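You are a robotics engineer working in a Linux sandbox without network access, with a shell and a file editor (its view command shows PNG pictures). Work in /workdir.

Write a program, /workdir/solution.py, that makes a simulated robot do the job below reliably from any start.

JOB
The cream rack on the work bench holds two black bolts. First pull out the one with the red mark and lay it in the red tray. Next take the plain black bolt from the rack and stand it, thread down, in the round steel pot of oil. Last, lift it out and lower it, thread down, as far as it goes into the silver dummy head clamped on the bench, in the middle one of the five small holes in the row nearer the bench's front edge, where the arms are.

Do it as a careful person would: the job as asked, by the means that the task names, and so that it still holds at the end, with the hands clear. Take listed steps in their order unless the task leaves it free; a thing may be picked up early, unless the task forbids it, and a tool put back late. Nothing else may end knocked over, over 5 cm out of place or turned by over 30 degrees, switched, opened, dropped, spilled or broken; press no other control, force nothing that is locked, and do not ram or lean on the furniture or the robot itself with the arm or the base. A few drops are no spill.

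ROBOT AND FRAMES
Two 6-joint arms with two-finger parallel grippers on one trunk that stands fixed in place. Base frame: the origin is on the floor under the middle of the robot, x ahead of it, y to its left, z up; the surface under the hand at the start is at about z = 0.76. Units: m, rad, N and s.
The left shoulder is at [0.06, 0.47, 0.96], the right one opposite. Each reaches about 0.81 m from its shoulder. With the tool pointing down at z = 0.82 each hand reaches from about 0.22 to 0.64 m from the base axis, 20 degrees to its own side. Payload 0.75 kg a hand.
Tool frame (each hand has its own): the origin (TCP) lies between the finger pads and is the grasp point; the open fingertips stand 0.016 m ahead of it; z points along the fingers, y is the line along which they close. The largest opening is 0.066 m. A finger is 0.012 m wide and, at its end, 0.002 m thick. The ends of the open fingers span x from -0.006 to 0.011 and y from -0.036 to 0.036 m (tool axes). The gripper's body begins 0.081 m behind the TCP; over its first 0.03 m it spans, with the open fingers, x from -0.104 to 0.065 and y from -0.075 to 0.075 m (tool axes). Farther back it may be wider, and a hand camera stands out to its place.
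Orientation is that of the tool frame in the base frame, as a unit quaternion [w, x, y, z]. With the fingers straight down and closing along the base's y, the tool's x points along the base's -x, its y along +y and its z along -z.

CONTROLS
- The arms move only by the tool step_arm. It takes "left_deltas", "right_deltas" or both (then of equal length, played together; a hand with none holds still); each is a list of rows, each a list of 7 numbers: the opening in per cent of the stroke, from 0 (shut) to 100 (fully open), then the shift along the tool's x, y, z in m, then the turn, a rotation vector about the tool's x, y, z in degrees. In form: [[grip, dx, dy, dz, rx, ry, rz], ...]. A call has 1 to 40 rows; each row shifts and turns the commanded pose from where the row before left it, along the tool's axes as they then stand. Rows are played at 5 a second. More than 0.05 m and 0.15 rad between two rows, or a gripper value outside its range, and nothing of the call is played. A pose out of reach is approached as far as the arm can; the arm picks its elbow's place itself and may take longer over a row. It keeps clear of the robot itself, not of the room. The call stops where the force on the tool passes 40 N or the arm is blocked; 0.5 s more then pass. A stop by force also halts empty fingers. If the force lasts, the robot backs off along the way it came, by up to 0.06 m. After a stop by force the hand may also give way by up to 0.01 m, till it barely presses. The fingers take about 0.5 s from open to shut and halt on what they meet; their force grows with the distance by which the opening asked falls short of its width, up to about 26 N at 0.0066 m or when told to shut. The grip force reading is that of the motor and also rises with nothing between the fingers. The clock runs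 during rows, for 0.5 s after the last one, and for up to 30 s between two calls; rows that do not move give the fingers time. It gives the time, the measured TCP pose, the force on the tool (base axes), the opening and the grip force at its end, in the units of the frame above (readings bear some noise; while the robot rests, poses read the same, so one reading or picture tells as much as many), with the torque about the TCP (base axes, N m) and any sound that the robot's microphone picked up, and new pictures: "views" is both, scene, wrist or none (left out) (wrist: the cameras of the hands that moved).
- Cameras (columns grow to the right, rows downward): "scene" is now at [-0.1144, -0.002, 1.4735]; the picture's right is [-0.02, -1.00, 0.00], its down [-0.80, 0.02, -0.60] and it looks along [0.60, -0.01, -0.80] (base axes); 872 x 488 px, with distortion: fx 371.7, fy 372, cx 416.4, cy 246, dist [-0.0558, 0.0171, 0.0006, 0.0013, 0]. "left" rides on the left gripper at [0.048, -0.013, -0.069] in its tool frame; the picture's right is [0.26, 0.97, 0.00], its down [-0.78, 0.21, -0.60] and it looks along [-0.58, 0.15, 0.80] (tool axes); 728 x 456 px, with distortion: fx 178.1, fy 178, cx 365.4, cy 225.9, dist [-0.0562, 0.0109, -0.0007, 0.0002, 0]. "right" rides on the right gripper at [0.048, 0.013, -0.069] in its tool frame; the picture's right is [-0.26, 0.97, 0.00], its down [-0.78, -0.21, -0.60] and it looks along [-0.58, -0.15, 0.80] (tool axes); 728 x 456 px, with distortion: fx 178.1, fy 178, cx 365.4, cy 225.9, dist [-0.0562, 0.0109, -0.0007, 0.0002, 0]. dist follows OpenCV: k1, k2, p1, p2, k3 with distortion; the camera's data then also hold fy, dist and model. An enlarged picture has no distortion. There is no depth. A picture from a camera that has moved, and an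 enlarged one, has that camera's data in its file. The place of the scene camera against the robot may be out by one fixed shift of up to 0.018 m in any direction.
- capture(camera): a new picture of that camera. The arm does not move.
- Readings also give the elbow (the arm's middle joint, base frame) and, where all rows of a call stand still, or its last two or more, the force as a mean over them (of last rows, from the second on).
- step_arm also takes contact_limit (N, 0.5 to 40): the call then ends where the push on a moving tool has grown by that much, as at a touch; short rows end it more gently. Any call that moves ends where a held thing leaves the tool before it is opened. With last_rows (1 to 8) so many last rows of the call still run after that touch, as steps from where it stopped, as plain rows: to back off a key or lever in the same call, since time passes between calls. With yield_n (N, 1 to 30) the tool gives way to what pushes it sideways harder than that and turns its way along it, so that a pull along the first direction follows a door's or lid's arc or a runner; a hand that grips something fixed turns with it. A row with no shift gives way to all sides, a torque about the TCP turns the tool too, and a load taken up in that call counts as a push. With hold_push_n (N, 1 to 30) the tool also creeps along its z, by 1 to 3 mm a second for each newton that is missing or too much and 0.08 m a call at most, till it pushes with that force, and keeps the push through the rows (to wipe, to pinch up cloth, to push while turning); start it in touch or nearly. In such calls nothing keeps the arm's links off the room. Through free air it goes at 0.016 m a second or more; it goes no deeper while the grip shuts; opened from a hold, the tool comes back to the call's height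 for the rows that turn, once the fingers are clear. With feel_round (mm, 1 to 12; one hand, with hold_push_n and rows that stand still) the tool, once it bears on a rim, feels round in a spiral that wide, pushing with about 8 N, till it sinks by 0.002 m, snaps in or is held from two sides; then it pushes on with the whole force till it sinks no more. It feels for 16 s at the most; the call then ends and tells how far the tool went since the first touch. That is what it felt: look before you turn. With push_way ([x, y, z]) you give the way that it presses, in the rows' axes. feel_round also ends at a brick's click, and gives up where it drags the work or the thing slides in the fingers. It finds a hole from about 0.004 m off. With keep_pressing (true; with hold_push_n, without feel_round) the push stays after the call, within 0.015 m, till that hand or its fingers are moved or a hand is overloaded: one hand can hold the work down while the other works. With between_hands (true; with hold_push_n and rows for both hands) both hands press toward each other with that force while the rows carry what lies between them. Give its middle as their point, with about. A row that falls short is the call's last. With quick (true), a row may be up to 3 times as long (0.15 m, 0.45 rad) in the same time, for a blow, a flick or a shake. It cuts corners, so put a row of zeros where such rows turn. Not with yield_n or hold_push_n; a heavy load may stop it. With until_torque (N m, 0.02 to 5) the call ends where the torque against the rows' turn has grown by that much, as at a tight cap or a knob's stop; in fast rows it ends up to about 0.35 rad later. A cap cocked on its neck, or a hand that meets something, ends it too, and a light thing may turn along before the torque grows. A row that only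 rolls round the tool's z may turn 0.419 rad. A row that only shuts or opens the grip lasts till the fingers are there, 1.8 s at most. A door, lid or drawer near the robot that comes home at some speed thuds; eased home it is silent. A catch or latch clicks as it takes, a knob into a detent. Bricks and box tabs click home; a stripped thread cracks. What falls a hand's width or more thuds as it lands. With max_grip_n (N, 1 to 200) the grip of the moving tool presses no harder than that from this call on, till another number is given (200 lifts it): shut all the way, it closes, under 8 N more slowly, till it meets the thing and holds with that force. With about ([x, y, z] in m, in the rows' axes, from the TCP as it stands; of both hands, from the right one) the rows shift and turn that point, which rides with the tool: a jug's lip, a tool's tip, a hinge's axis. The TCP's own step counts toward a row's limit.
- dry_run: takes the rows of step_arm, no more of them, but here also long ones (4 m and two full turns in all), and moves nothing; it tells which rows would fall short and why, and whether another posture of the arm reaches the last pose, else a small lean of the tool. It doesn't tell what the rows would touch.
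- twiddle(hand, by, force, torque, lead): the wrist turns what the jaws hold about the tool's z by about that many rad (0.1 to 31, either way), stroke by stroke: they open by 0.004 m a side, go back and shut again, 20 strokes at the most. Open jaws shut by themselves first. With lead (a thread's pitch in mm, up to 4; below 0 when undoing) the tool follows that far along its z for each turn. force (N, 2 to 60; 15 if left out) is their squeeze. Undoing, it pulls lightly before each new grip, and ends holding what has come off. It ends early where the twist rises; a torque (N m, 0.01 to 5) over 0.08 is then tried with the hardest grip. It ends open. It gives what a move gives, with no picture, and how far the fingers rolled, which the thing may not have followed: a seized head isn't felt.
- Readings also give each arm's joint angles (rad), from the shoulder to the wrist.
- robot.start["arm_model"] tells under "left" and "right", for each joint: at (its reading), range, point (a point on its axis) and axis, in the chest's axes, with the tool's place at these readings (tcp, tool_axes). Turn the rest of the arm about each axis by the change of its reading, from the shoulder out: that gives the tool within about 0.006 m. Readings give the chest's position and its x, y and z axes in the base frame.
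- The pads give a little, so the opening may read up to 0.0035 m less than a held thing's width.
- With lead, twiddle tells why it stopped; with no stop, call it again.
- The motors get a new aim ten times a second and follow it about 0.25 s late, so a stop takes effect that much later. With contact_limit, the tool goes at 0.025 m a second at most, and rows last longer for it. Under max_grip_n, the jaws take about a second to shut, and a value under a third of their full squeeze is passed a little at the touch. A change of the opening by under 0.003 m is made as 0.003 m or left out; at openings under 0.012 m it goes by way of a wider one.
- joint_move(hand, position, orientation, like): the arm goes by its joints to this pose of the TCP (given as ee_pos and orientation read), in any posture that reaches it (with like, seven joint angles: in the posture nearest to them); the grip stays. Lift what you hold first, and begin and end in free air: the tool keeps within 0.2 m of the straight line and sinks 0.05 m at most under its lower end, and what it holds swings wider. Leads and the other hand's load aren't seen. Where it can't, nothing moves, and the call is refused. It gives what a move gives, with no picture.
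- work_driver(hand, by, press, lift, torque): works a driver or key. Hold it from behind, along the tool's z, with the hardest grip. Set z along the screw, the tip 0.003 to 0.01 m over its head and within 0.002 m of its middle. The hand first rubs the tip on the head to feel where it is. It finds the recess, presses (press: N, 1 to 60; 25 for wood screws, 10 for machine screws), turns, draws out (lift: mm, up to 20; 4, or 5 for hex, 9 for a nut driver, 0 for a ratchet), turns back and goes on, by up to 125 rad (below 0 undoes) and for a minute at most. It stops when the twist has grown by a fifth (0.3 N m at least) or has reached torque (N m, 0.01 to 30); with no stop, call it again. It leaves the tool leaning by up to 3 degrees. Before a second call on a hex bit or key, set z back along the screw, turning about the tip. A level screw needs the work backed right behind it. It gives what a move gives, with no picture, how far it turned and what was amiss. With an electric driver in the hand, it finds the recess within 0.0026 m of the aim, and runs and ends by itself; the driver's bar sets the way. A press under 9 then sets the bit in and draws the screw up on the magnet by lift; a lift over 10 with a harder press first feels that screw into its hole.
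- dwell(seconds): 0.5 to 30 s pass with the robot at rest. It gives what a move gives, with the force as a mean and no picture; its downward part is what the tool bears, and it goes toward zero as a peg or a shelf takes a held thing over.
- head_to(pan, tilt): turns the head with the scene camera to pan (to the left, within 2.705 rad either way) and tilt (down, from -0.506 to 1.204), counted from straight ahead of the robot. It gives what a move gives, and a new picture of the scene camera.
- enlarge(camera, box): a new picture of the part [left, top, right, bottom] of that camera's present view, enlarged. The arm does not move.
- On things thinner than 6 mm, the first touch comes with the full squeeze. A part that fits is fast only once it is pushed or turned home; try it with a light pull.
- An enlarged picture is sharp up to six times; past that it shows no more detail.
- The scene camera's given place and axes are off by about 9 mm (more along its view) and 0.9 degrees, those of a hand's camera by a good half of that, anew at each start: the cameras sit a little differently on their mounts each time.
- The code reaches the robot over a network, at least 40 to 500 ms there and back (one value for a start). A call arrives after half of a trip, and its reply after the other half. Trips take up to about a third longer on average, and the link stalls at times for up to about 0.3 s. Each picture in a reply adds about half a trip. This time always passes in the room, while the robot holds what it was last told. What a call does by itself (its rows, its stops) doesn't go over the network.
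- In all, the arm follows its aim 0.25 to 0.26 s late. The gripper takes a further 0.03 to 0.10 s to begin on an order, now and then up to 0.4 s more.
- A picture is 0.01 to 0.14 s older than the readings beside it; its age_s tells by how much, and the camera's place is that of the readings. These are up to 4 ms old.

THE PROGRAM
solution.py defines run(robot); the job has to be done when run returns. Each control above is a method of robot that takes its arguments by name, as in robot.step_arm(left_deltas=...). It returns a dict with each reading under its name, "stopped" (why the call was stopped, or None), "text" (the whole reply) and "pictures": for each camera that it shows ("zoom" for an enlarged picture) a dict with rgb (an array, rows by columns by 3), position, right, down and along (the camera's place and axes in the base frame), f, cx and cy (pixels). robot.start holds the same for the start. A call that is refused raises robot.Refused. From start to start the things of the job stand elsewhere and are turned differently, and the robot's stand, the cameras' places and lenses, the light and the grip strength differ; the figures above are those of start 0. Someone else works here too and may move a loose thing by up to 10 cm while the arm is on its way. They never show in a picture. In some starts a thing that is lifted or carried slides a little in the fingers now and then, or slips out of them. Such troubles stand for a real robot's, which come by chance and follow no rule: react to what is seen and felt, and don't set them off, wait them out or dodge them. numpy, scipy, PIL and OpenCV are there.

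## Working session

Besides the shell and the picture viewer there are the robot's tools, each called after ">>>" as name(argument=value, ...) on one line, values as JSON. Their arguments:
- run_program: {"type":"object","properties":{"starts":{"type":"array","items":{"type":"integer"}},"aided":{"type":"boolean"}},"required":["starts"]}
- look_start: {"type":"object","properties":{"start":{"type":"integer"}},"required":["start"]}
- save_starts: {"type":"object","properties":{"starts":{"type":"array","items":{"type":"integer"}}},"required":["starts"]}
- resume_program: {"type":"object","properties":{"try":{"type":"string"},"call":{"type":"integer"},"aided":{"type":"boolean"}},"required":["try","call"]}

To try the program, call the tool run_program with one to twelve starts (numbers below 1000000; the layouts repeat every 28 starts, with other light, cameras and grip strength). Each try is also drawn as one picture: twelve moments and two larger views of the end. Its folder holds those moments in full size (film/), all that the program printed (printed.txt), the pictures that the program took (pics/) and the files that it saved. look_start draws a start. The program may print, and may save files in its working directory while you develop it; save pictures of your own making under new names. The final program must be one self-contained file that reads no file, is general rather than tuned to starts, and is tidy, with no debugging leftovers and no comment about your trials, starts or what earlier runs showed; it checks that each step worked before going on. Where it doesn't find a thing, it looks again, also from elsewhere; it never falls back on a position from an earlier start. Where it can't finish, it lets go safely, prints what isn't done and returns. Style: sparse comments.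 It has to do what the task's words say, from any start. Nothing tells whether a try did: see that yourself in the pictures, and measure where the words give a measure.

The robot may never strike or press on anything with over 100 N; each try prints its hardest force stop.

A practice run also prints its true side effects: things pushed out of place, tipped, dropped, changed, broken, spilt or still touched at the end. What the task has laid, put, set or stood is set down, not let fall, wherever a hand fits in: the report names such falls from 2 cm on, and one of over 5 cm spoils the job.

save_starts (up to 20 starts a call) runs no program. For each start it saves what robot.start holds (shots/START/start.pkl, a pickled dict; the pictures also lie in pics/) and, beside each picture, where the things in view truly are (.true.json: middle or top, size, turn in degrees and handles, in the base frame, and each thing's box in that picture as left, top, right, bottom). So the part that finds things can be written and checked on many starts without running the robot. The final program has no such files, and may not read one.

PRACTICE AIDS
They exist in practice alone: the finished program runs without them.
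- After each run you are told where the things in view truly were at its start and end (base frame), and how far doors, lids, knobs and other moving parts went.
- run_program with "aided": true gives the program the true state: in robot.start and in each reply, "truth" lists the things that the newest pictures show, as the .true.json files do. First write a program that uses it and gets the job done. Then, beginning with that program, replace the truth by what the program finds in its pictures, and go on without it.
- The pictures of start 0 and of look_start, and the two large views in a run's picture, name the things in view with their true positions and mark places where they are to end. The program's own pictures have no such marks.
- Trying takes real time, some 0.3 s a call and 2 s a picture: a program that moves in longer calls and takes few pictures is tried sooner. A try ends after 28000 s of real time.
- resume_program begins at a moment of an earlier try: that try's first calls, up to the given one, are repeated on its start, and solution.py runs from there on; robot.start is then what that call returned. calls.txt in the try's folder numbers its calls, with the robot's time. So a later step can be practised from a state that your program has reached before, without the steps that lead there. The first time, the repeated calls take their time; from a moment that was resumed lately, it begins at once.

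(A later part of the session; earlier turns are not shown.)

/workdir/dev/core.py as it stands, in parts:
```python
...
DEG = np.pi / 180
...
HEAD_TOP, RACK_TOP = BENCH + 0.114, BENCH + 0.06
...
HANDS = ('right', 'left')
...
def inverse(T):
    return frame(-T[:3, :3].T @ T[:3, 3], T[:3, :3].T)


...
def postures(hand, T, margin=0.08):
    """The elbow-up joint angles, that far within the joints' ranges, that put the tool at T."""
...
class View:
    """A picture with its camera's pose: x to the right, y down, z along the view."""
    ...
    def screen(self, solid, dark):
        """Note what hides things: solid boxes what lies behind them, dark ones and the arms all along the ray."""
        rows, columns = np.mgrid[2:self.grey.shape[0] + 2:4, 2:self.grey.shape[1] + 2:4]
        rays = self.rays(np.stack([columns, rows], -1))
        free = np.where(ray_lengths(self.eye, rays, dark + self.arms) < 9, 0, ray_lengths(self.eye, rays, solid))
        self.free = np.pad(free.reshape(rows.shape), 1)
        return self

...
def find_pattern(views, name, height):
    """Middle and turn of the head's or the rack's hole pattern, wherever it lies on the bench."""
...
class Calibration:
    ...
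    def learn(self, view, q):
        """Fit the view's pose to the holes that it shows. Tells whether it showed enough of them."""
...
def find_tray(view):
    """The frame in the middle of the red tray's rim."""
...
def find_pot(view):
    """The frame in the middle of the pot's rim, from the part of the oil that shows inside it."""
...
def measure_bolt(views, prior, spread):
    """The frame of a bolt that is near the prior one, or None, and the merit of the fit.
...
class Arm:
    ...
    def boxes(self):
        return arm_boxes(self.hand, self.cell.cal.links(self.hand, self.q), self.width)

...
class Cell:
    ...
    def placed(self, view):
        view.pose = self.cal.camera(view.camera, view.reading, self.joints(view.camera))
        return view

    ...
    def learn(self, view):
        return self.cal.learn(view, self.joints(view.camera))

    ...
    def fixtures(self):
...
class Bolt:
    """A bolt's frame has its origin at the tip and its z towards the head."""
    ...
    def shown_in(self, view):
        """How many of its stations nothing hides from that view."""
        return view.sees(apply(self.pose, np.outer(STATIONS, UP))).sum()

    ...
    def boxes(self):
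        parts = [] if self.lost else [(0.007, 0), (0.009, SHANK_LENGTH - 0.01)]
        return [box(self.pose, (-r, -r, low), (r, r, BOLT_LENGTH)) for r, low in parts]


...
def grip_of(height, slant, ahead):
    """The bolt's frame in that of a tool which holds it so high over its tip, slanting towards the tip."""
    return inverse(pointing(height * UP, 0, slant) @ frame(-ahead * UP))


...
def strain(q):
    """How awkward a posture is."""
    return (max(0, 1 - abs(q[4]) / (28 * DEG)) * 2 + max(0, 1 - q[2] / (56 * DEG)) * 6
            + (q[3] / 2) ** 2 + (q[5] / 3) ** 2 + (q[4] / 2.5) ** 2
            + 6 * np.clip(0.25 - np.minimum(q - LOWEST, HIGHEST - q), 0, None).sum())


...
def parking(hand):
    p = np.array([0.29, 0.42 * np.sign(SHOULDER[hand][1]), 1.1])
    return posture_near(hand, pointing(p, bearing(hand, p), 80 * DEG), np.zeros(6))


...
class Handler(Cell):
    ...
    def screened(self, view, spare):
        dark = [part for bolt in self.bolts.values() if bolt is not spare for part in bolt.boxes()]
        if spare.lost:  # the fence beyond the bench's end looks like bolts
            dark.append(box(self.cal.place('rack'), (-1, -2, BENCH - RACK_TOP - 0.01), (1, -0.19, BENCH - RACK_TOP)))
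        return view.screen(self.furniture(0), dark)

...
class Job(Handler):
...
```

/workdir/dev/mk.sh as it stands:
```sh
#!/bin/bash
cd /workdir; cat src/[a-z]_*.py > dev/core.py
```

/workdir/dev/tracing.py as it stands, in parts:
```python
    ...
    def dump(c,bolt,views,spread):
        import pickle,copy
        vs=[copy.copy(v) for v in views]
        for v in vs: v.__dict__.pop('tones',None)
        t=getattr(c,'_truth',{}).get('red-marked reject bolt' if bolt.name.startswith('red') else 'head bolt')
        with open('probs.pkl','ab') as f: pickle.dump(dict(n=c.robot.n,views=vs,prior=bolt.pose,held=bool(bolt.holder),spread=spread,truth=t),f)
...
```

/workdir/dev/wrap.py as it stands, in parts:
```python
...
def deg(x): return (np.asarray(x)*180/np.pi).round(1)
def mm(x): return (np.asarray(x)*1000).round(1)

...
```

```bash
cd /workdir && cat src/e_plan.py | sed -n 1,155p; cat dev/wrap.py | head -60; cat dev/mp.py
```

```text
# ---------------------------------------------------------------- planning

class Bolt:
    """A bolt's frame has its origin at the tip and its z towards the head."""

    def __init__(self, name, pose):
        self.name, self.rest = name, pose
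        self.holder = self.in_hand = None
        self.snug = self.lost = self.set_down = self.either_way = False

    @property
    def pose(self):
        return self.holder.tool @ self.in_hand if self.holder else self.rest

    @property
    def ends(self):
        return apply(self.pose, BOLT_ENDS)

    @property
    def lean(self):
        return np.arccos(min(self.pose[2, 2], 1))

    def shown_in(self, view):
        """How many of its stations nothing hides from that view."""
        return view.sees(apply(self.pose, np.outer(STATIONS, UP))).sum()

    def let_go(self):
        self.rest = self.pose
        self.holder.held = None
        self.holder = None

    def boxes(self):
        parts = [] if self.lost else [(0.007, 0), (0.009, SHANK_LENGTH - 0.01)]
        return [box(self.pose, (-r, -r, low), (r, r, BOLT_LENGTH)) for r, low in parts]


BOLT_POINTS = lattice((-0.005, -0.005, 0), (0.005, 0.005, BOLT_LENGTH), 0.024)
END_FOR_END = frame(BOLT_LENGTH * UP, turn([0, np.pi, 0]))
AZIMUTHS = np.array([frame(R=turn(angle * DEG * UP)) for angle in range(0, 360, 10)])
OPENING = 0.028
Goal = namedtuple('Goal', 'poses lift opening sight taste', defaults=(OPENING, None, lambda T: 0.0))
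Stance = namedtuple('Stance', 'cost hand in_hand tool q opening lift')


def lying(p, way):
    """The frame of a bolt that lies on a level surface at p, with its head that way."""
    return pointing(p + 0.0075 * UP, np.arctan2(way[1], way[0]), -2 * DEG) @ frame(-BOLT_LENGTH / 2 * UP)


def grip_of(height, slant, ahead):
    """The bolt's frame in that of a tool which holds it so high over its tip, slanting towards the tip."""
    return inverse(pointing(height * UP, 0, slant) @ frame(-ahead * UP))


def backed(T, distance=0.05):
    return T @ frame(-distance * UP)


def strain(q):
    """How awkward a posture is."""
    return (max(0, 1 - abs(q[4]) / (28 * DEG)) * 2 + max(0, 1 - q[2] / (56 * DEG)) * 6
            + (q[3] / 2) ** 2 + (q[5] / 3) ** 2 + (q[4] / 2.5) ** 2
            + 6 * np.clip(0.25 - np.minimum(q - LOWEST, HIGHEST - q), 0, None).sum())


def refit(tool, in_hand, pose):
    """The tool pose nearest to this one that has the bolt at the pose."""
    x = pose[:3, :3].T @ (tool @ in_hand)[:3, 0]
    return pose @ frame(R=turn(np.arctan2(x[1], x[0]) * UP)) @ inverse(in_hand)


def room_between(given, taken):
    """The room between two hands that face each other on one bolt with these grips."""
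    taker = apply(frame(R=turn(np.pi * UP)) @ inverse(taken), hand_points('left', 9))
    return clearance(taker, hand_boxes('right', inverse(given), 0.009))


def best_stance(hand, grips, goal, boxes, reserve=0.0):
    """The best way to have the fingers on a bolt at the goal, with room to back off and to lift, or None.

    Grips, and the goal's poses, come as pairs of a cost and a frame. The reserve, in rad, allows for a grip
    that turns out a little different.
    """
    found = []
    for (grip_cost, in_hand), (pose_cost, pose) in itertools.product(grips, goal.poses):
        tools = pose @ AZIMUTHS @ inverse(in_hand)
        for T in tools[tools[:, 2, 2] < 0.1]:
            found += [(grip_cost + pose_cost + goal.taste(T), strain(q), in_hand, T, q) for q in postures(hand, T)]
    best = None
    for cost, awkward, in_hand, T, q in sorted(found, key=lambda f: f[0] + f[1]):
        if best and cost + awkward > best.cost:
            break
        ends = T, backed(T), shifted(T, goal.lift / 2), shifted(T, goal.lift)
        way = [posture_near(hand, end, q, 0.08 + reserve) for end in ends]
        if any(w is None or w[4] * np.sign(q[4]) < 11 * DEG + reserve / 2 or np.abs(w - q).max() > 0.8 for w in way):
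            continue
        room = 0.02
        for w in way:
            if room > 0:
                points = arm_points(hand, links(hand, w), goal.opening)
                room = min(room, clearance(points, boxes))
        cost += max(map(strain, way)) + 3 * (1 - room / 0.02) ** 2
        if goal.sight is not None:
            eye, target = goal.sight
            cost += 4 * max(0, 1 - np.linalg.norm(np.cross(points - eye, unit(target - eye)), axis=1).min() / 0.04)
        if room > 0.015 * reserve and (best is None or cost < best.cost):
            best = Stance(cost, hand, in_hand, T, q, goal.opening, goal.lift)
    return best


def parking(hand):
    p = np.array([0.29, 0.42 * np.sign(SHOULDER[hand][1]), 1.1])
    return posture_near(hand, pointing(p, bearing(hand, p), 80 * DEG), np.zeros(6))


def route(arm, goal, boxes, margin):
    """Postures by way of which the arm, with what it holds, swings to the goal that clear of the boxes, or None."""
    hand, start = arm.hand, arm.q

    def survey(q):
        frames = arm.cell.cal.links(hand, q)
        points = arm_points(hand, frames, max(arm.width, arm.opening))
        if arm.held:
            points = np.vstack([points, apply(frames[2] @ arm.held.in_hand, BOLT_POINTS)])
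        return frames[2][:3, 3], clearance(points, boxes)

    ends = [survey(start), survey(goal)]

    def clear(q):
        p, room = survey(q)
        return room > min(margin, *(0.7 * min(r, 2 * r) - 0.001 + 10 * margin * np.linalg.norm(p - e) for e, r in ends))

    def length(a, b):
        return np.linalg.norm((a - b) * [0.7, 0.7, 0.5, 0.2, 0.25, 0.15])

    stops = [start, goal, parking(hand)]
    for q, rise, back in itertools.product((start, goal), (0.05, 0.12, 0.2), (0, 0.08)):
        stops.append(posture_near(hand, backed(shifted(forward(hand, q), rise * UP), back), q))
    random = np.random.default_rng(0)
    stops += [np.clip(q + random.normal(0, 0.4, 6), LOWEST + 0.1, HIGHEST - 0.1) for q in (start, goal) * 10]
    stops = stops[:2] + [q for q in stops[2:] if q is not None and clear(q)]

    @functools.cache
    def free(i, j):
        parts = np.linspace(0, 1, int(length(stops[i], stops[j]) / 0.02) + 3)[1:-1]
        return all(clear(stops[i] + k * (stops[j] - stops[i])) for k in random.permutation(parts))

    chains = [(0, *middle, 1) for n in range(4) for middle in itertools.permutations(range(2, len(stops)), n)
              if n < 3 or middle[1] == 2]
    for chain in sorted(chains, key=lambda c: sum(length(stops[i], stops[j]) + 0.03 for i, j in zip(c, c[1:]))):
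        if all(free(i, j) for i, j in zip(chain, chain[1:])):
            return [stops[i] for i in chain[1:]]
    return None


import sys, pickle, time, numpy as np
class Proxy:
    def __init__(s, robot):
        s._r=robot; s.start=robot.start; s.Refused=robot.Refused; s.n=0
        s.f=open('calls.pkl','wb'); pickle.dump(robot.start,s.f); s.last=robot.start
    def __getattr__(s,name):
        def call(**k):
            try: r=getattr(s._r,name)(**k)
            except s.Refused as e:
                pickle.dump((name,k,('refused',str(e))),s.f); s.f.flush(); log('REFUSED',name,e); raise
            s.n+=1; pickle.dump((name,k,r),s.f); s.f.flush(); s.last=r
            if r.get('stopped'): log('STOP #%d'%s.n,name,r['stopped'])
            return r
        return call
_log=None
def log(*a):
    global _log
    if _log is None: _log=open('log.txt','w',buffering=1)
    print(*a,file=_log)
np.set_printoptions(suppress=True,linewidth=200,precision=4)
def load(run):
    f=open(f'/workdir/runs/{run}/calls.pkl','rb'); out=[]
    try:
        while True: out.append(pickle.load(f))
    except EOFError: pass
    return out[0],out[1:]
class Replay:
    class Refused(Exception): pass
    def __init__(s,run):
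        s.start,s.calls=load(run); s.n=0
    def __getattr__(s,name):
        def call(**k):
            n,kk,r=s.calls[s.n]
            assert n==name,(s.n,n,name)
            if isinstance(r,tuple): s.calls.pop(s.n); raise s.Refused(r[1])
            s.n+=1; s.last=r
            return r
        return call

class Resume:
    """Replays the first n calls of a run, then goes on live."""
    def __init__(s,robot,run,n):
        s.rep=Replay(run); s.start=s.rep.start; s.Refused=s.rep.Refused=robot.Refused; s.robot=robot; s.upto=n
    def __getattr__(s,name):
        return getattr(s.rep if s.rep.n<s.upto else s.robot,name)
def deg(x): return (np.asarray(x)*180/np.pi).round(1)
def mm(x): return (np.asarray(x)*1000).round(1)

class Dropper(Proxy):
    """Dev only: opens the holding hand for a moment during a carry, as a slip would."""
    part=None
    def step_arm(s,**k):
        key=next(x for x in k if x.endswith('_deltas')); rows=k[key]
        if s.part is not None:
            i=max(0,min(int(s.part*len(rows)),len(rows)-4)); s.part=None
            k=dict(k); k[key]=[[45 if i<=n<i+3 else 0,*r[1:]] for n,r in enumerate(rows)]
            log('DROP at call',s.n+1,key,i,len(rows))
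        return Proxy.__getattr__(s,'step_arm')(**k)
import sys,glob
from PIL import Image, ImageDraw
run=sys.argv[1]; ns=sys.argv[2:]
cols=3; w,h=560,340
m=Image.new('RGB',(cols*w,-(-len(ns)//cols)*h))
for i,n in enumerate(ns):
    f=glob.glob(f'/workdir/runs/{run}/pics/{int(n):03d}_*.png')[0]
    im=Image.open(f).convert('RGB').resize((w,h),Image.LANCZOS)
    ImageDraw.Draw(im).text((4,4),f.split('/')[-1],fill=(255,255,0))
    m.paste(im,((i%cols)*w,(i//cols)*h))
m.save('/workdir/tmp/m.png')
```

```bash
cd /workdir && cmp solution.py tmp/fallback_061.py && echo same && bash dev/mk.sh && cat > tmp/t_p2.py <<'EOF'
import sys,json,glob,pickle; sys.path.insert(0,'/workdir/dev')
import numpy as np, core
from core import *
from wrap import mm,deg
from PIL import Image
run='061_start6110'
def load(n):
    f=glob.glob(f'/workdir/runs/{run}/pics/{n:03d}_*.png')[0]
    d=json.load(open(f[:-4]+'.json')); d['rgb']=np.asarray(Image.open(f).convert('RGB')); return d
class R:
    start=pickle.load(open('/workdir/shots/6110/start.pkl','rb'))
job=Job(R())
def setq(hand,pic):
    v=View(hand,pic); T=v.reading@inverse(job.mount[hand])
    qs=sorted(postures(hand,T),key=strain)
    job.arms[hand].q=qs[0]
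    return [round(strain(q),2) for q in qs]
def view(cam,n):
    v=job.placed(View(cam,load(n))); v.arms=[p for a in job.arms.values() for p in a.boxes()]; return v
for h in HANDS: job.arms[h].q=parking(h)
views=[view('scene',10),view('scene',11)]
found={name: find_pattern(views,name,top) for name,top in (('head',HEAD_TOP),('rack',RACK_TOP))}
for name,top in (('head',HEAD_TOP),('rack',RACK_TOP)):
    x,y,yaw=found[name]; job.cal.x[job.cal.PART[name]]=x,y,top,yaw
print(job.learn(view('scene',12)))
for hand,ns in (('right',(17,22,27,32,37,42,47)),('left',(55,60,65,70,75,80,85))):
    for n in ns:
        s=setq(hand,load(n)); print(hand,n,s,job.learn(view(hand,n)))
    job.arms[hand].q=parking(hand)
print(job.learn(view('scene',90)))
job.tray=find_tray(view('scene',141).screen(job.fixtures(),[]))
job.pot=find_pot(view('scene',92).screen(job.fixtures(),[]))
print('pot',mm(job.pot[:3,3]))
job.robot=None
pickle.dump((job.cal,job.pot,job.tray),open('/workdir/tmp/cal6110.pkl','wb'))
def describe(ih):
    tip,ax=ih[:3,3],ih[:3,2]
    h=-tip@ax; foot=tip+h*ax
    return f'h {h*1000:.1f} slant {np.degrees(np.arcsin(-ax[2])):.1f} ahead {np.linalg.norm(foot)*np.sign(foot[2])*1000:.1f} y {foot[1]*1000:.1f}'
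arm=job.arms['right']; arm.width=0.009
for s,h in ((166,167),(172,173),(184,185),(196,197)):
    print(s,setq('right',load(h)))
    T=arm.tool
    print(' TCP',mm(T[:3,3]),'pitch',deg(np.arcsin(-T[2,2])))
    best=None
    for hh in (0.064,0.08,0.095,0.11):
      for sl in (10,30,50,70):
        b=Bolt('plain',None); b.holder=arm; b.in_hand=grip_of(hh,sl*DEG,0.002); job.bolts={'plain':b}
        vs=[job.screened(view('scene',s),b),job.screened(view('right',h),b)]
        pose,merit=measure_bolt(vs,b.pose,Job.HELD)
        ev,si=measure_bolt.last
        print('   prior',hh,sl,'shown',b.shown_in(vs[0]),b.shown_in(vs[1]),'ev %.1f sight %.1f merit %.1f'%(ev,si,merit), None if pose is None else describe(inverse(T)@pose)+' tip %s lean %.1f'%(mm(pose[:3,3]),np.degrees(np.arccos(pose[2,2]))),flush=True)
EOF
timeout 560 python3 tmp/t_p2.py; python3 dev/mp.py 061_start6110 156 166 167 170 172 173 184 185 187
```

```text
same
True
right 17 [np.float64(1.23)] True
right 22 [np.float64(0.28)] True
right 27 [np.float64(2.17), np.float64(6.62)] True
right 32 [np.float64(0.58), np.float64(1.4)] True
right 37 [np.float64(0.45)] True
right 42 [np.float64(1.85), np.float64(2.08)] True
right 47 [np.float64(0.19)] True
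left 55 [np.float64(0.33)] True
left 60 [np.float64(0.24)] True
left 65 [np.float64(0.12)] True
left 70 [np.float64(0.83), np.float64(1.07)] True
left 75 [np.float64(0.32), np.float64(2.52)] True
left 80 [np.float64(0.37)] True
left 85 [np.float64(1.63), np.float64(2.01)] True
True
pot [419.6  39.7 820. ]
166 [np.float64(0.23), np.float64(2.47)]
 TCP [420.2  38.6 941.9] pitch 49.7
   prior 0.064 10 shown 15 9 ev 10.1 sight 29.0 merit 5.7 h 83.1 slant 44.5 ahead -2.5 y 0.7 tip [418.4  28.8 859.4] lean 5.2
   prior 0.064 30 shown 15 9 ev 10.1 sight 29.0 merit 5.7 h 83.1 slant 44.5 ahead -2.5 y 0.6 tip [418.4  28.9 859.4] lean 5.2
   prior 0.064 50 shown 11 11 ev 9.4 sight 29.0 merit 5.0 h 75.1 slant 48.9 ahead -1.3 y 0.8 tip [420.4  36.6 866.9] lean 1.2
   prior 0.064 70 shown 6 12 ev 9.0 sight 26.0 merit 5.1 h 68.8 slant 49.9 ahead -2.1 y 0.9 tip [420.6  37.1 873.2] lean 1.3
   prior 0.08 10 shown 14 12 ev 10.1 sight 29.0 merit 5.7 h 83.1 slant 44.5 ahead -2.5 y 0.6 tip [418.4  28.8 859.4] lean 5.2
   prior 0.08 30 shown 14 12 ev 18.3 sight 38.0 merit 12.6 h 118.6 slant 32.4 ahead 10.8 y 0.1 tip [415.9  14.  825.5] lean 17.3
   prior 0.08 50 shown 11 12 ev 10.1 sight 29.0 merit 5.7 h 83.1 slant 44.5 ahead -2.5 y 0.6 tip [418.5  28.9 859.4] lean 5.2
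   prior 0.08 70 shown 8 14 ev 9.6 sight 28.0 merit 5.4 h 82.2 slant 47.6 ahead -0.7 y 0.7 tip [420.6  35.5 859.8] lean 2.4
   prior 0.095 10 shown 15 11 ev 6.2 sight 29.0 merit 1.9 None
   prior 0.095 30 shown 15 14 ev 18.3 sight 38.0 merit 12.6 h 118.7 slant 32.4 ahead 10.8 y 0.1 tip [415.9  14.1 825.5] lean 17.3
   prior 0.095 50 shown 12 14 ev 18.3 sight 38.0 merit 12.6 h 118.6 slant 32.4 ahead 10.8 y 0.1 tip [416.   14.1 825.5] lean 17.2
   prior 0.095 70 shown 11 14 ev 5.3 sight 27.0 merit 1.2 None
   prior 0.11 10 shown 14 11 ev 5.5 sight 30.0 merit 1.0 None
   prior 0.11 30 shown 15 15 ev 18.3 sight 38.0 merit 12.6 h 118.6 slant 32.4 ahead 10.8 y 0.1 tip [415.9  14.1 825.5] lean 17.3
   prior 0.11 50 shown 13 16 ev 18.3 sight 38.0 merit 12.6 h 118.6 slant 32.5 ahead 10.8 y 0.1 tip [416.   14.2 825.4] lean 17.2
   prior 0.11 70 shown 13 16 ev 10.4 sight 35.0 merit 5.2 None
172 [np.float64(0.28), np.float64(2.16)]
 TCP [420.7  41.2 936.8] pitch 44.6
   prior 0.064 10 shown 14 9 ev 10.9 sight 28.0 merit 6.7 h 84.8 slant 45.3 ahead -4.1 y 0.8 tip [419.5  38.5 851.9] lean 0.7
   prior 0.064 30 shown 15 9 ev 19.4 sight 39.0 merit 13.6 h 122.2 slant 33.8 ahead 8.8 y 0.1 tip [417.4  27.3 815.1] lean 10.8
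   prior 0.064 50 shown 10 11 ev 19.4 sight 39.0 merit 13.6 h 122.2 slant 33.8 ahead 8.8 y 0.1 tip [417.4  27.3 815.1] lean 10.8
   prior 0.064 70 shown 6 12 ev 10.9 sight 28.0 merit 6.7 h 84.8 slant 45.3 ahead -4.0 y 0.7 tip [419.5  38.5 852. ] lean 0.7
   prior 0.08 10 shown 15 12 ev 10.9 sight 28.0 merit 6.7 h 84.8 slant 45.3 ahead -4.1 y 0.8 tip [419.4  38.5 852. ] lean 0.7
   prior 0.08 30 shown 14 12 ev 10.8 sight 29.0 merit 6.4 h 85.1 slant 45.1 ahead -3.6 y 0.6 tip [419.4  38.6 851.7] lean 0.5
   prior 0.08 50 shown 10 12 ev 10.9 sight 28.0 merit 6.7 h 84.8 slant 45.4 ahead -4.1 y 0.8 tip [419.5  38.6 851.9] lean 0.8
   prior 0.08 70 shown 8 14 ev 5.2 sight 25.0 merit 1.5 None
   prior 0.095 10 shown 15 11 ev 10.9 sight 28.0 merit 6.7 h 84.8 slant 45.4 ahead -4.1 y 0.8 tip [419.5  38.5 851.9] lean 0.8
   prior 0.095 30 shown 15 14 ev 19.4 sight 39.0 merit 13.6 h 122.2 slant 33.8 ahead 8.8 y 0.1 tip [417.3  27.3 815.1] lean 10.8
   prior 0.095 50 shown 10 14 ev 13.0 sight 35.0 merit 7.7 h 108.4 slant 39.5 ahead 2.5 y 0.6 tip [419.2  34.3 828.6] lean 5.1
   prior 0.095 70 shown 11 14 ev 5.8 sight 26.0 merit 1.9 None
   prior 0.11 10 shown 14 11 ev 8.1 sight 32.0 merit 3.3 None
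   prior 0.11 30 shown 15 15 ev 19.4 sight 39.0 merit 13.6 h 122.2 slant 33.8 ahead 8.8 y 0.1 tip [417.3  27.3 815.2] lean 10.8
   prior 0.11 50 shown 13 16 ev 16.7 sight 38.0 merit 11.0 h 110.0 slant 33.2 ahead 9.6 y 0.1 tip [418.   29.3 827. ] lean 11.4
   prior 0.11 70 shown 13 16 ev 19.4 sight 39.0 merit 13.6 h 122.2 slant 33.8 ahead 8.8 y 0.1 tip [417.4  27.3 815.1] lean 10.8
184 [np.float64(0.35), np.float64(1.86)]
 TCP [419.9  40.8 852.3] pitch 46.2
   prior 0.064 10 shown 12 8 ev 8.6 sight 30.0 merit 4.1 None
   prior 0.064 30 shown 13 9 ev 5.7 sight 27.0 merit 1.7 None
   prior 0.064 50 shown 9 11 ev 6.3 sight 26.0 merit 2.4 None
   prior 0.064 70 shown 6 12 ev 6.3 sight 26.0 merit 2.4 None
   prior 0.08 10 shown 10 9 ev 12.9 sight 29.0 merit 8.5 h 94.9 slant -0.9 ahead 12.6 y 0.3 tip [408.3 -19.2 778.5] lean 47.2
   prior 0.08 30 shown 13 9 ev 7.8 sight 28.0 merit 3.6 None
   prior 0.08 50 shown 9 12 ev 7.6 sight 28.0 merit 3.4 None
   prior 0.08 70 shown 8 14 ev 7.6 sight 28.0 merit 3.4 None
   prior 0.095 10 shown 11 8 ev 12.9 sight 29.0 merit 8.5 h 95.0 slant -0.9 ahead 12.6 y 0.3 tip [408.3 -19.1 778.4] lean 47.1
   prior 0.095 30 shown 11 9 ev 12.9 sight 29.0 merit 8.5 h 95.0 slant -1.1 ahead 12.9 y 0.2 tip [408.3 -19.1 778.4] lean 47.3
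   prior 0.095 50 shown 8 13 ev 6.2 sight 21.6 merit 2.9 None
   prior 0.095 70 shown 7 13 ev 6.0 sight 28.0 merit 1.8 None
   prior 0.11 10 shown 10 8 ev 12.9 sight 29.0 merit 8.5 h 95.2 slant -0.8 ahead 12.8 y 0.2 tip [408.2 -19.1 778.1] lean 47.1
   prior 0.11 30 shown 8 9 ev 12.9 sight 29.0 merit 8.5 h 95.2 slant -0.9 ahead 13.0 y 0.2 tip [408.3 -19.1 778. ] lean 47.2
   prior 0.11 50 shown 9 12 ev 6.2 sight 20.0 merit 3.2 h 115.4 slant 44.9 ahead -5.1 y 0.5 tip [417.2  33.3 737. ] lean 1.4
   prior 0.11 70 shown 8 13 ev 5.7 sight 24.0 merit 2.1 None
196 [np.float64(0.32), np.float64(2.03)]
 TCP [411.6   2.9 938.3] pitch 45.6
   prior 0.064 10 shown 14 9 ev 17.4 sight 32.0 merit 12.6 h 105.5 slant 0.4 ahead 13.3 y 0.4 tip [399.3 -61.4 854.6] lean 45.2
   prior 0.064 30 shown 14 9 ev 17.4 sight 32.0 merit 12.6 h 105.5 slant 0.4 ahead 13.4 y 0.3 tip [399.4 -61.3 854.5] lean 45.2
   prior 0.064 50 shown 9 11 ev 3.7 sight 20.0 merit 0.7 None
   prior 0.064 70 shown 6 12 ev 4.3 sight 19.0 merit 1.5 None
   prior 0.08 10 shown 15 12 ev 17.4 sight 32.0 merit 12.6 h 105.5 slant 0.5 ahead 13.3 y 0.4 tip [399.3 -61.4 854.6] lean 45.2
   prior 0.08 30 shown 14 12 ev 13.1 sight 32.0 merit 8.3 h 85.3 slant 4.1 ahead 9.4 y 0.6 tip [402.1 -45.7 868.3] lean 41.6
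   prior 0.08 50 shown 9 12 ev 13.7 sight 33.0 merit 8.8 h 77.9 slant 0.1 ahead 13.7 y 0.2 tip [402.8 -42.2 874. ] lean 45.5
   prior 0.08 70 shown 8 14 ev 4.4 sight 26.0 merit 0.5 None
   prior 0.095 10 shown 14 11 ev 17.4 sight 32.0 merit 12.6 h 105.4 slant 0.4 ahead 13.3 y 0.4 tip [399.3 -61.4 854.6] lean 45.2
   prior 0.095 30 shown 14 14 ev 17.4 sight 32.0 merit 12.6 h 105.5 slant 0.5 ahead 13.4 y 0.3 tip [399.4 -61.3 854.5] lean 45.2
   prior 0.095 50 shown 11 14 ev 13.1 sight 33.0 merit 8.1 h 83.1 slant 1.1 ahead 12.8 y 0.3 tip [402.3 -45.3 870.1] lean 44.5
   prior 0.095 70 shown 11 14 ev 4.5 sight 26.0 merit 0.6 None
   prior 0.11 10 shown 14 11 ev 17.4 sight 32.0 merit 12.6 h 105.5 slant 0.4 ahead 13.3 y 0.4 tip [399.3 -61.4 854.5] lean 45.2
   prior 0.11 30 shown 15 15 ev 17.4 sight 32.0 merit 12.6 h 105.5 slant 0.5 ahead 13.4 y 0.3 tip [399.4 -61.3 854.4] lean 45.2
   prior 0.11 50 shown 13 16 ev 5.9 sight 34.0 merit 0.8 None
   prior 0.11 70 shown 13 16 ev 4.4 sight 19.0 merit 1.5 None
```

View /workdir/tmp/m.png

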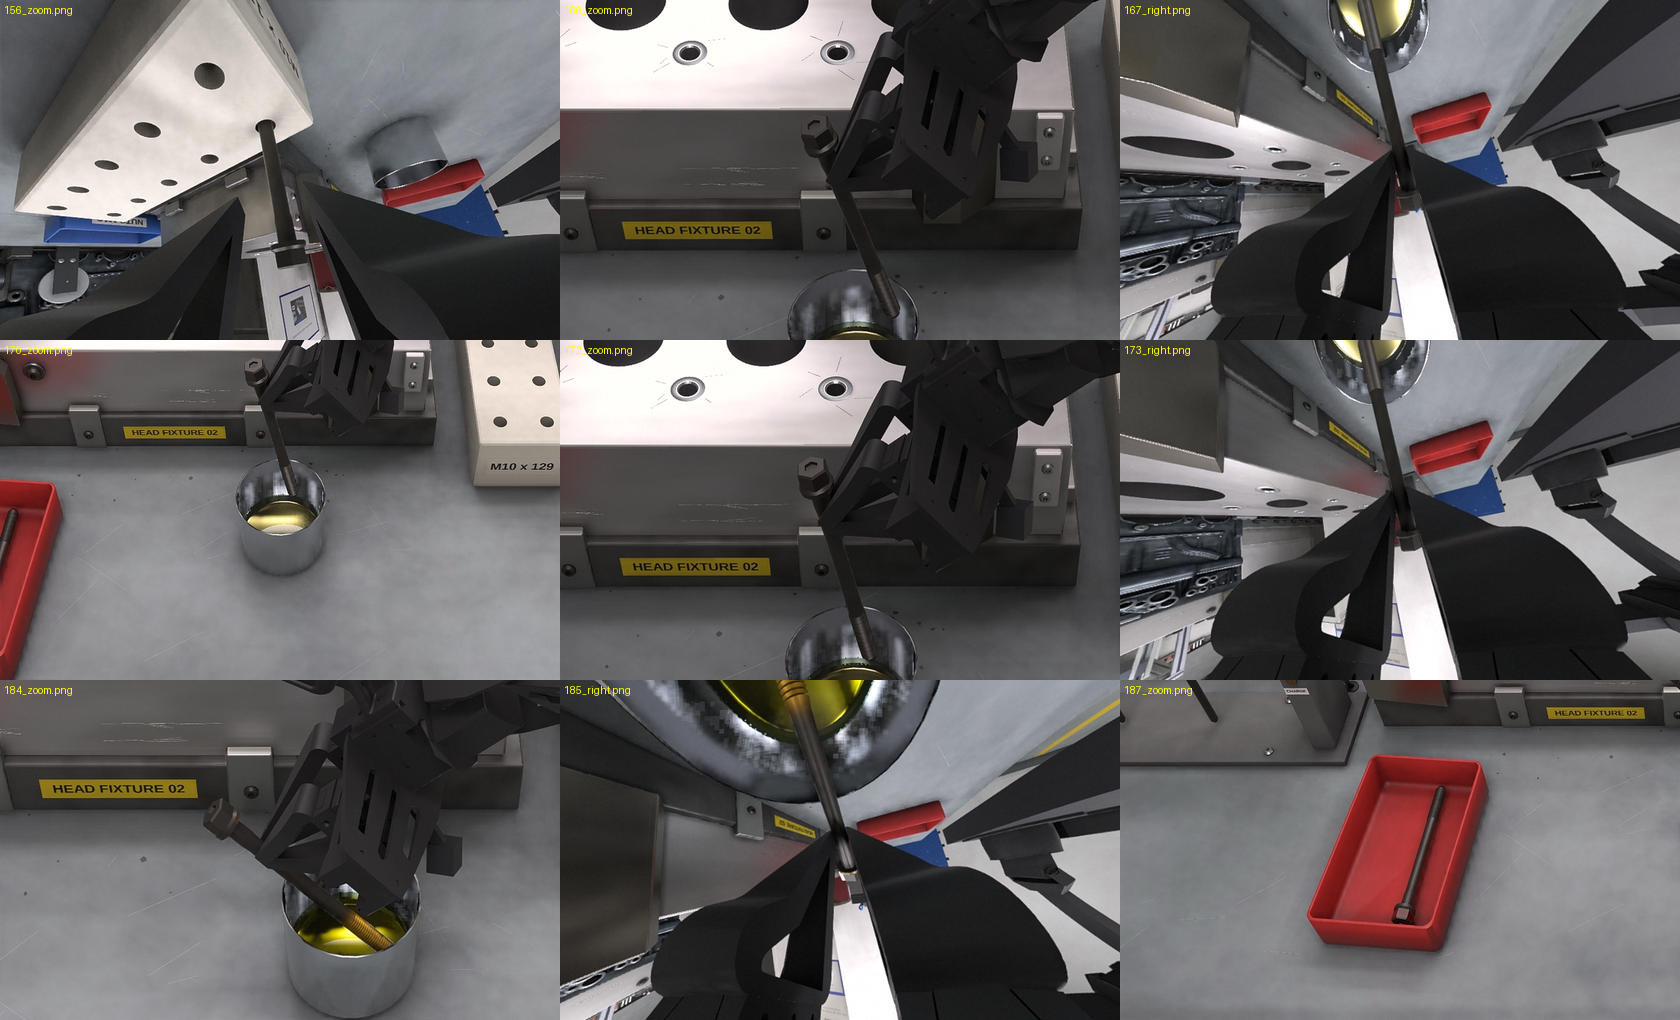

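```bash
cd /workdir && cat dev/go.sh dev/mk.sh dev/final.sh; ls dev; ls -la runs/*/probs.pkl | awk '{print $5,$9}' | tail -70 | column -c 200; nproc; free -g | head -2
```

```text
#!/bin/bash
# go.sh [RUN CALL]: write the dev stub
cd /workdir; bash dev/mk.sh
if [ -n "$1" ]; then R="wrap.Resume(robot,'$1',$2)"; else R=robot; fi
cat > solution.py <<F
import sys; sys.path.insert(0,'/workdir/dev')
import wrap, core, tracing
tracing.install()
def run(robot):
    core.run(wrap.Proxy($R))
F
#!/bin/bash
cd /workdir; cat src/[a-z]_*.py > dev/core.py
#!/bin/bash
cd /workdir; cat src/[a-z]_*.py | grep -v '\.last = ' > solution.py
python -c "import ast;ast.parse(open('solution.py').read())"; wc -l solution.py; awk 'length>130{print FILENAME": "FNR": "length}' solution.py
__pycache__
aside.sh
base.py
core.py
core_old.py
drop.sh
e1.py
e2.py
e3.py
e4.py
e5.py
e6.py
ed.py
final.sh
go.sh
lean_stub.py
mk.sh
mont.py
mp.py
pnp.py
post.py
pot.sh
potpics.py
potx.py
rel.py
tracing.py
wrap.py
2
               total        used        free      shared  buff/cache   available
Mem:               3           0           3           0           0           3bash: column: command not found
```

```bash
cd /workdir && cat dev/tracing.py; du -shc runs/*/probs.pkl | tail -70 | tr '\n' ' '; ls tmp/*.py | tr '\n' ' '; df -h /workdir | tail -1
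```

```text
"""Dev only: logs what the job does, against the truth where there is one."""
import core, wrap, traceback, time
from core import *
from wrap import log, mm, deg
def grip_height(g): return inverse(g)[2,3]
def truth(c,b):
    t=getattr(c,'_truth',{}).get('red-marked reject bolt' if b.name.startswith('red') else 'head bolt')
    return '' if not t else 'truth(#%d) %s tilt %s'%(t[0],mm(t[1]['centre']),t[1]['tilt'])
def hook(cls,name,after,before=None):
    f=getattr(cls,name)
    def g(self,*a,**k):
        if before: before(self,*a,**k)
        r=f(self,*a,**k)
        if after: after(self,r,*a,**k)
        return r
    setattr(cls,name,g)
def N(c): return '#%d'%c.robot.n
def bs(b): return '%s centre %s tilt %s'%(b.name,mm(apply(b.pose,0.071*UP)),str(deg(np.arccos(np.clip(b.pose[2,2],-1,1))))+' '+str(deg(b.pose[:2,2])))+(' grip h %s slant %s ahead %s y %s'%(mm(grip_height(b.in_hand)),deg(np.arcsin(-b.in_hand[2,2])),mm(apply(b.in_hand,grip_height(b.in_hand)*UP)[2]),mm(b.in_hand[1,3])) if b.holder else '')
def install(M=core):
    def seen(c,r,*a,**k):
        c.__dict__.setdefault('_truth',{}).update({x['name']:(c.robot.n,x) for x in c.robot.last.get('truth',[])})
    hook(M.Cell,'look',seen)
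    def mv(tag):
        def f(a,r,T,*x,**k):
            s=''
            if a.held: s='tip miss %s'%mm(apply(a.tool,a.held.in_hand[:3,3])-apply(T,a.held.in_hand[:3,3]))
            log(N(a.cell),'  ',tag,a.hand,mm(a.tool[:3,3]),'miss',mm(a.tool[:3,3]-T[:3,3]),deg(rotvec(a.tool[:3,:3]@T[:3,:3].T)),s,'F',np.round(a.cell.reply[a.hand+'_contact_force']),r or '')
        return f
    hook(M.Arm,'glide',mv('glide')); hook(M.Arm,'ease',mv('ease'))
    hook(M.Arm,'grip',lambda a,r,o,**k:log(N(a.cell),'  grip',a.hand,o,'->',a.width))
    hook(M.Cell,'travel',lambda c,r,a,q:log(N(c),'  travel',a.hand,deg(a.q).round(),mm(a.tool[:3,3]).round()))
    hook(M.Cell,'learn',lambda c,r,v:log(N(c),'  learn',v.camera,r) if not r or c.bolts else None)
    hook(M.Handler,'measure',lambda c,r,b,*a,**k:log(N(c),'measure',r,np.round(M.measure_bolt.last,1),bs(b),truth(c,b)))
    def dump(c,bolt,views,spread):
        import pickle,copy
        vs=[copy.copy(v) for v in views]
        for v in vs: v.__dict__.pop('tones',None)
        t=getattr(c,'_truth',{}).get('red-marked reject bolt' if bolt.name.startswith('red') else 'head bolt')
        with open('probs.pkl','ab') as f: pickle.dump(dict(n=c.robot.n,views=vs,prior=bolt.pose,held=bool(bolt.holder),spread=spread,truth=t),f)
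    hook(M.Handler,'measure',None,dump)
    hook(M.Handler,'seize',lambda c,r,b,s:log(N(c),'seized',bs(b)),lambda c,b,s:log(N(c),'seize',s.hand,'cost %.1f'%s.cost,'h',mm(grip_height(s.in_hand)),'slant',deg(np.arcsin(-s.in_hand[2,2])),'az',deg(np.arctan2(s.tool[1,2],s.tool[0,2])),deg(s.q).round()))
    hook(M.Job,'find',lambda c,r,n:log(N(c),'found',n,mm(getattr(c,n)[:2,3]),deg(np.arctan2(getattr(c,n)[1,0],getattr(c,n)[0,0])),[(x[0],x[1]['centre'],x[1]['yaw']) for k,x in c._truth.items() if k in ('red parts tray','steel oil pot') and n in k]))
    hook(M.Job,'find_bolts',lambda c,r:log(N(c),'bolts',[bs(b) for b in c.bolts.values()],'places',c.cal.x[:8]))
    for n in ('hand_over','pick_up','lay_in_tray','stand_in_pot','set_in_head'):
        hook(M.Job,n,None,lambda c,*a,n=n:log(N(c),'==',n,'t',c.reply['t']))
    fr=M.fit_fallen
    def g(views,*a):
        r=fr(views,*a); log('  fit_fallen',[v.camera for v in views],np.round(M.fit_fallen.last,1),None if r is None else mm(apply(r,BOLT_ENDS)).round().tolist()); return r
    M.fit_fallen=g
    hook(M.Handler,'search',lambda c,r,b:log(N(c),'searched',bs(b),truth(c,b)),lambda c,b:log(N(c),'== search',bs(b)))
    br=M.band_redness
    def f(*a): r=br(*a); log('redness',round(float(r),2)); return r
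    M.band_redness=f
    init=M.Trouble.__init__
    def tr(self,*a): init(self,*a); log('TROUBLE',*a) if 'out of reach' not in a[0] else None
    M.Trouble.__init__=tr
def drops(step,part,M=core):
    todo=[step]
    for n in ('lay_in_tray','stand_in_pot','set_in_head'):
        hook(M.Job,n,None,lambda c,*a,n=n:setattr(c,'_step',n))
    def arm(c,a,q):
        if a.held and todo and c._step==step: todo.pop(); c.robot.part=part
    hook(M.Cell,'travel',None,arm)
def lift_drops(part,times=1,M=core):
    todo=[1]*times
    for n in ('lay_in_tray','stand_in_pot','set_in_head'):
        hook(M.Job,n,None,lambda c,*a,n=n:setattr(c,'_step',n))
    def arm(c,r,b,s):
        if todo and c._step=='set_in_head': todo.pop(); c.robot.part=part
    hook(M.Handler,'seize',arm)
80M	runs/023_start12/probs.pkl 52M	runs/023_start13/probs.pkl 80M	runs/023_start8/probs.pkl 80M	runs/023_start9/probs.pkl 78M	runs/024_start10/probs.pkl 69M	runs/024_start14/probs.pkl 69M	runs/024_start15/probs.pkl 52M	runs/024_start16/probs.pkl 63M	runs/024_start17/probs.pkl 58M	runs/024_start9/probs.pkl 52M	runs/028_start18/probs.pkl 101M	runs/028_start19/probs.pkl 119M	runs/028_start20/probs.pkl 57M	runs/028_start21/probs.pkl 120M	runs/029_start18/probs.pkl 95M	runs/029_start21/probs.pkl 144M	runs/029_start22/probs.pkl 89M	runs/029_start23/probs.pkl 338M	runs/029_start24/probs.pkl 100M	runs/029_start25/probs.pkl 211M	runs/033_start10/probs.pkl 172M	runs/033_start18/probs.pkl 306M	runs/033_start27/probs.pkl 487M	runs/036_start10/probs.pkl 475M	runs/036_start18/probs.pkl 573M	runs/036_start22/probs.pkl 474M	runs/036_start27/probs.pkl 196M	runs/037_start18/probs.pkl 76M	runs/039_start1131/probs.pkl 81M	runs/039_start204/probs.pkl 82M	runs/039_start513/probs.pkl 77M	runs/039_start822/probs.pkl 81M	runs/040_start1/probs.pkl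 81M	runs/040_start204/probs.pkl 70M	runs/040_start513/probs.pkl 201M	runs/040_start822/probs.pkl 142M	runs/044_start822/probs.pkl 92M	runs/047_start513/probs.pkl 591M	runs/047_start822/probs.pkl 126M	runs/048_start822/probs.pkl 117M	runs/049_start2001/probs.pkl 86M	runs/049_start2038/probs.pkl 92M	runs/049_start2075/probs.pkl 111M	runs/049_start2112/probs.pkl 76M	runs/049_start2149/probs.pkl 81M	runs/049_start2186/probs.pkl 81M	runs/049_start2223/probs.pkl 76M	runs/049_start2260/probs.pkl 122M	runs/049_start2297/probs.pkl 167M	runs/049_start2334/probs.pkl 76M	runs/049_start2371/probs.pkl 76M	runs/049_start2408/probs.pkl 70M	runs/051_start3474/probs.pkl 81M	runs/053_start4034/probs.pkl 78M	runs/054_start27/probs.pkl 73M	runs/054_start3474/probs.pkl 97M	runs/054_start4034/probs.pkl 78M	runs/055_start27/probs.pkl 91M	runs/055_start3474/probs.pkl 78M	runs/055_start4034/probs.pkl 91M	runs/055_start4062/probs.pkl 92M	runs/057_start5073/probs.pkl 91M	runs/057_start5347/probs.pkl 76M	runs/058_start5012/probs.pkl 111M	runs/058_start5073/probs.pkl 92M	runs/058_start5103/probs.pkl 76M	runs/058_start5194/probs.pkl 99M	runs/059_start5073/probs.pkl 93M	runs/060_start5073/probs.pkl 9.1G	total tmp/a1.py tmp/ba.py tmp/cand_056.py tmp/cand_061.py tmp/draw.py tmp/em.py tmp/fallback_032.py tmp/fallback_038.py tmp/fallback_050.py tmp/fallback_052.py tmp/fallback_056.py tmp/fallback_061.py tmp/k1.py tmp/lag.py tmp/meas.py tmp/plan.py tmp/potlog.py tmp/pots.py tmp/r1.py tmp/t1.py tmp/t2.py tmp/t3.py tmp/t4.py tmp/t5.py tmp/t6.py tmp/t7.py tmp/t8.py tmp/t_ax.py tmp/t_ax2.py tmp/t_bolt.py tmp/t_fit.py tmp/t_flip.py tmp/t_flow.py tmp/t_grab.py tmp/t_h1.py tmp/t_h2.py tmp/t_h3.py tmp/t_hf.py tmp/t_ho.py tmp/t_ho2.py tmp/t_ho3.py tmp/t_hole.py tmp/t_l1.py tmp/t_lean.py tmp/t_learn.py tmp/t_learn2.py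 tmp/t_lvl.py tmp/t_p.py tmp/t_p1.py tmp/t_p2.py tmp/t_patch.py tmp/t_pot2.py tmp/t_pot3.py tmp/t_pot4.py tmp/t_pot5.py tmp/t_pot6.py tmp/t_q.py tmp/t_reach.py tmp/t_reg.py tmp/t_rel.py tmp/t_rel2.py tmp/t_rel3.py tmp/t_search.py tmp/t_sl.py tmp/t_st.py tmp/t_tri.py tmp/t_tri2.py tmp/t_tri3.py tmp/t_true.py /dev/vda        252G   24G   58G  30% /
```

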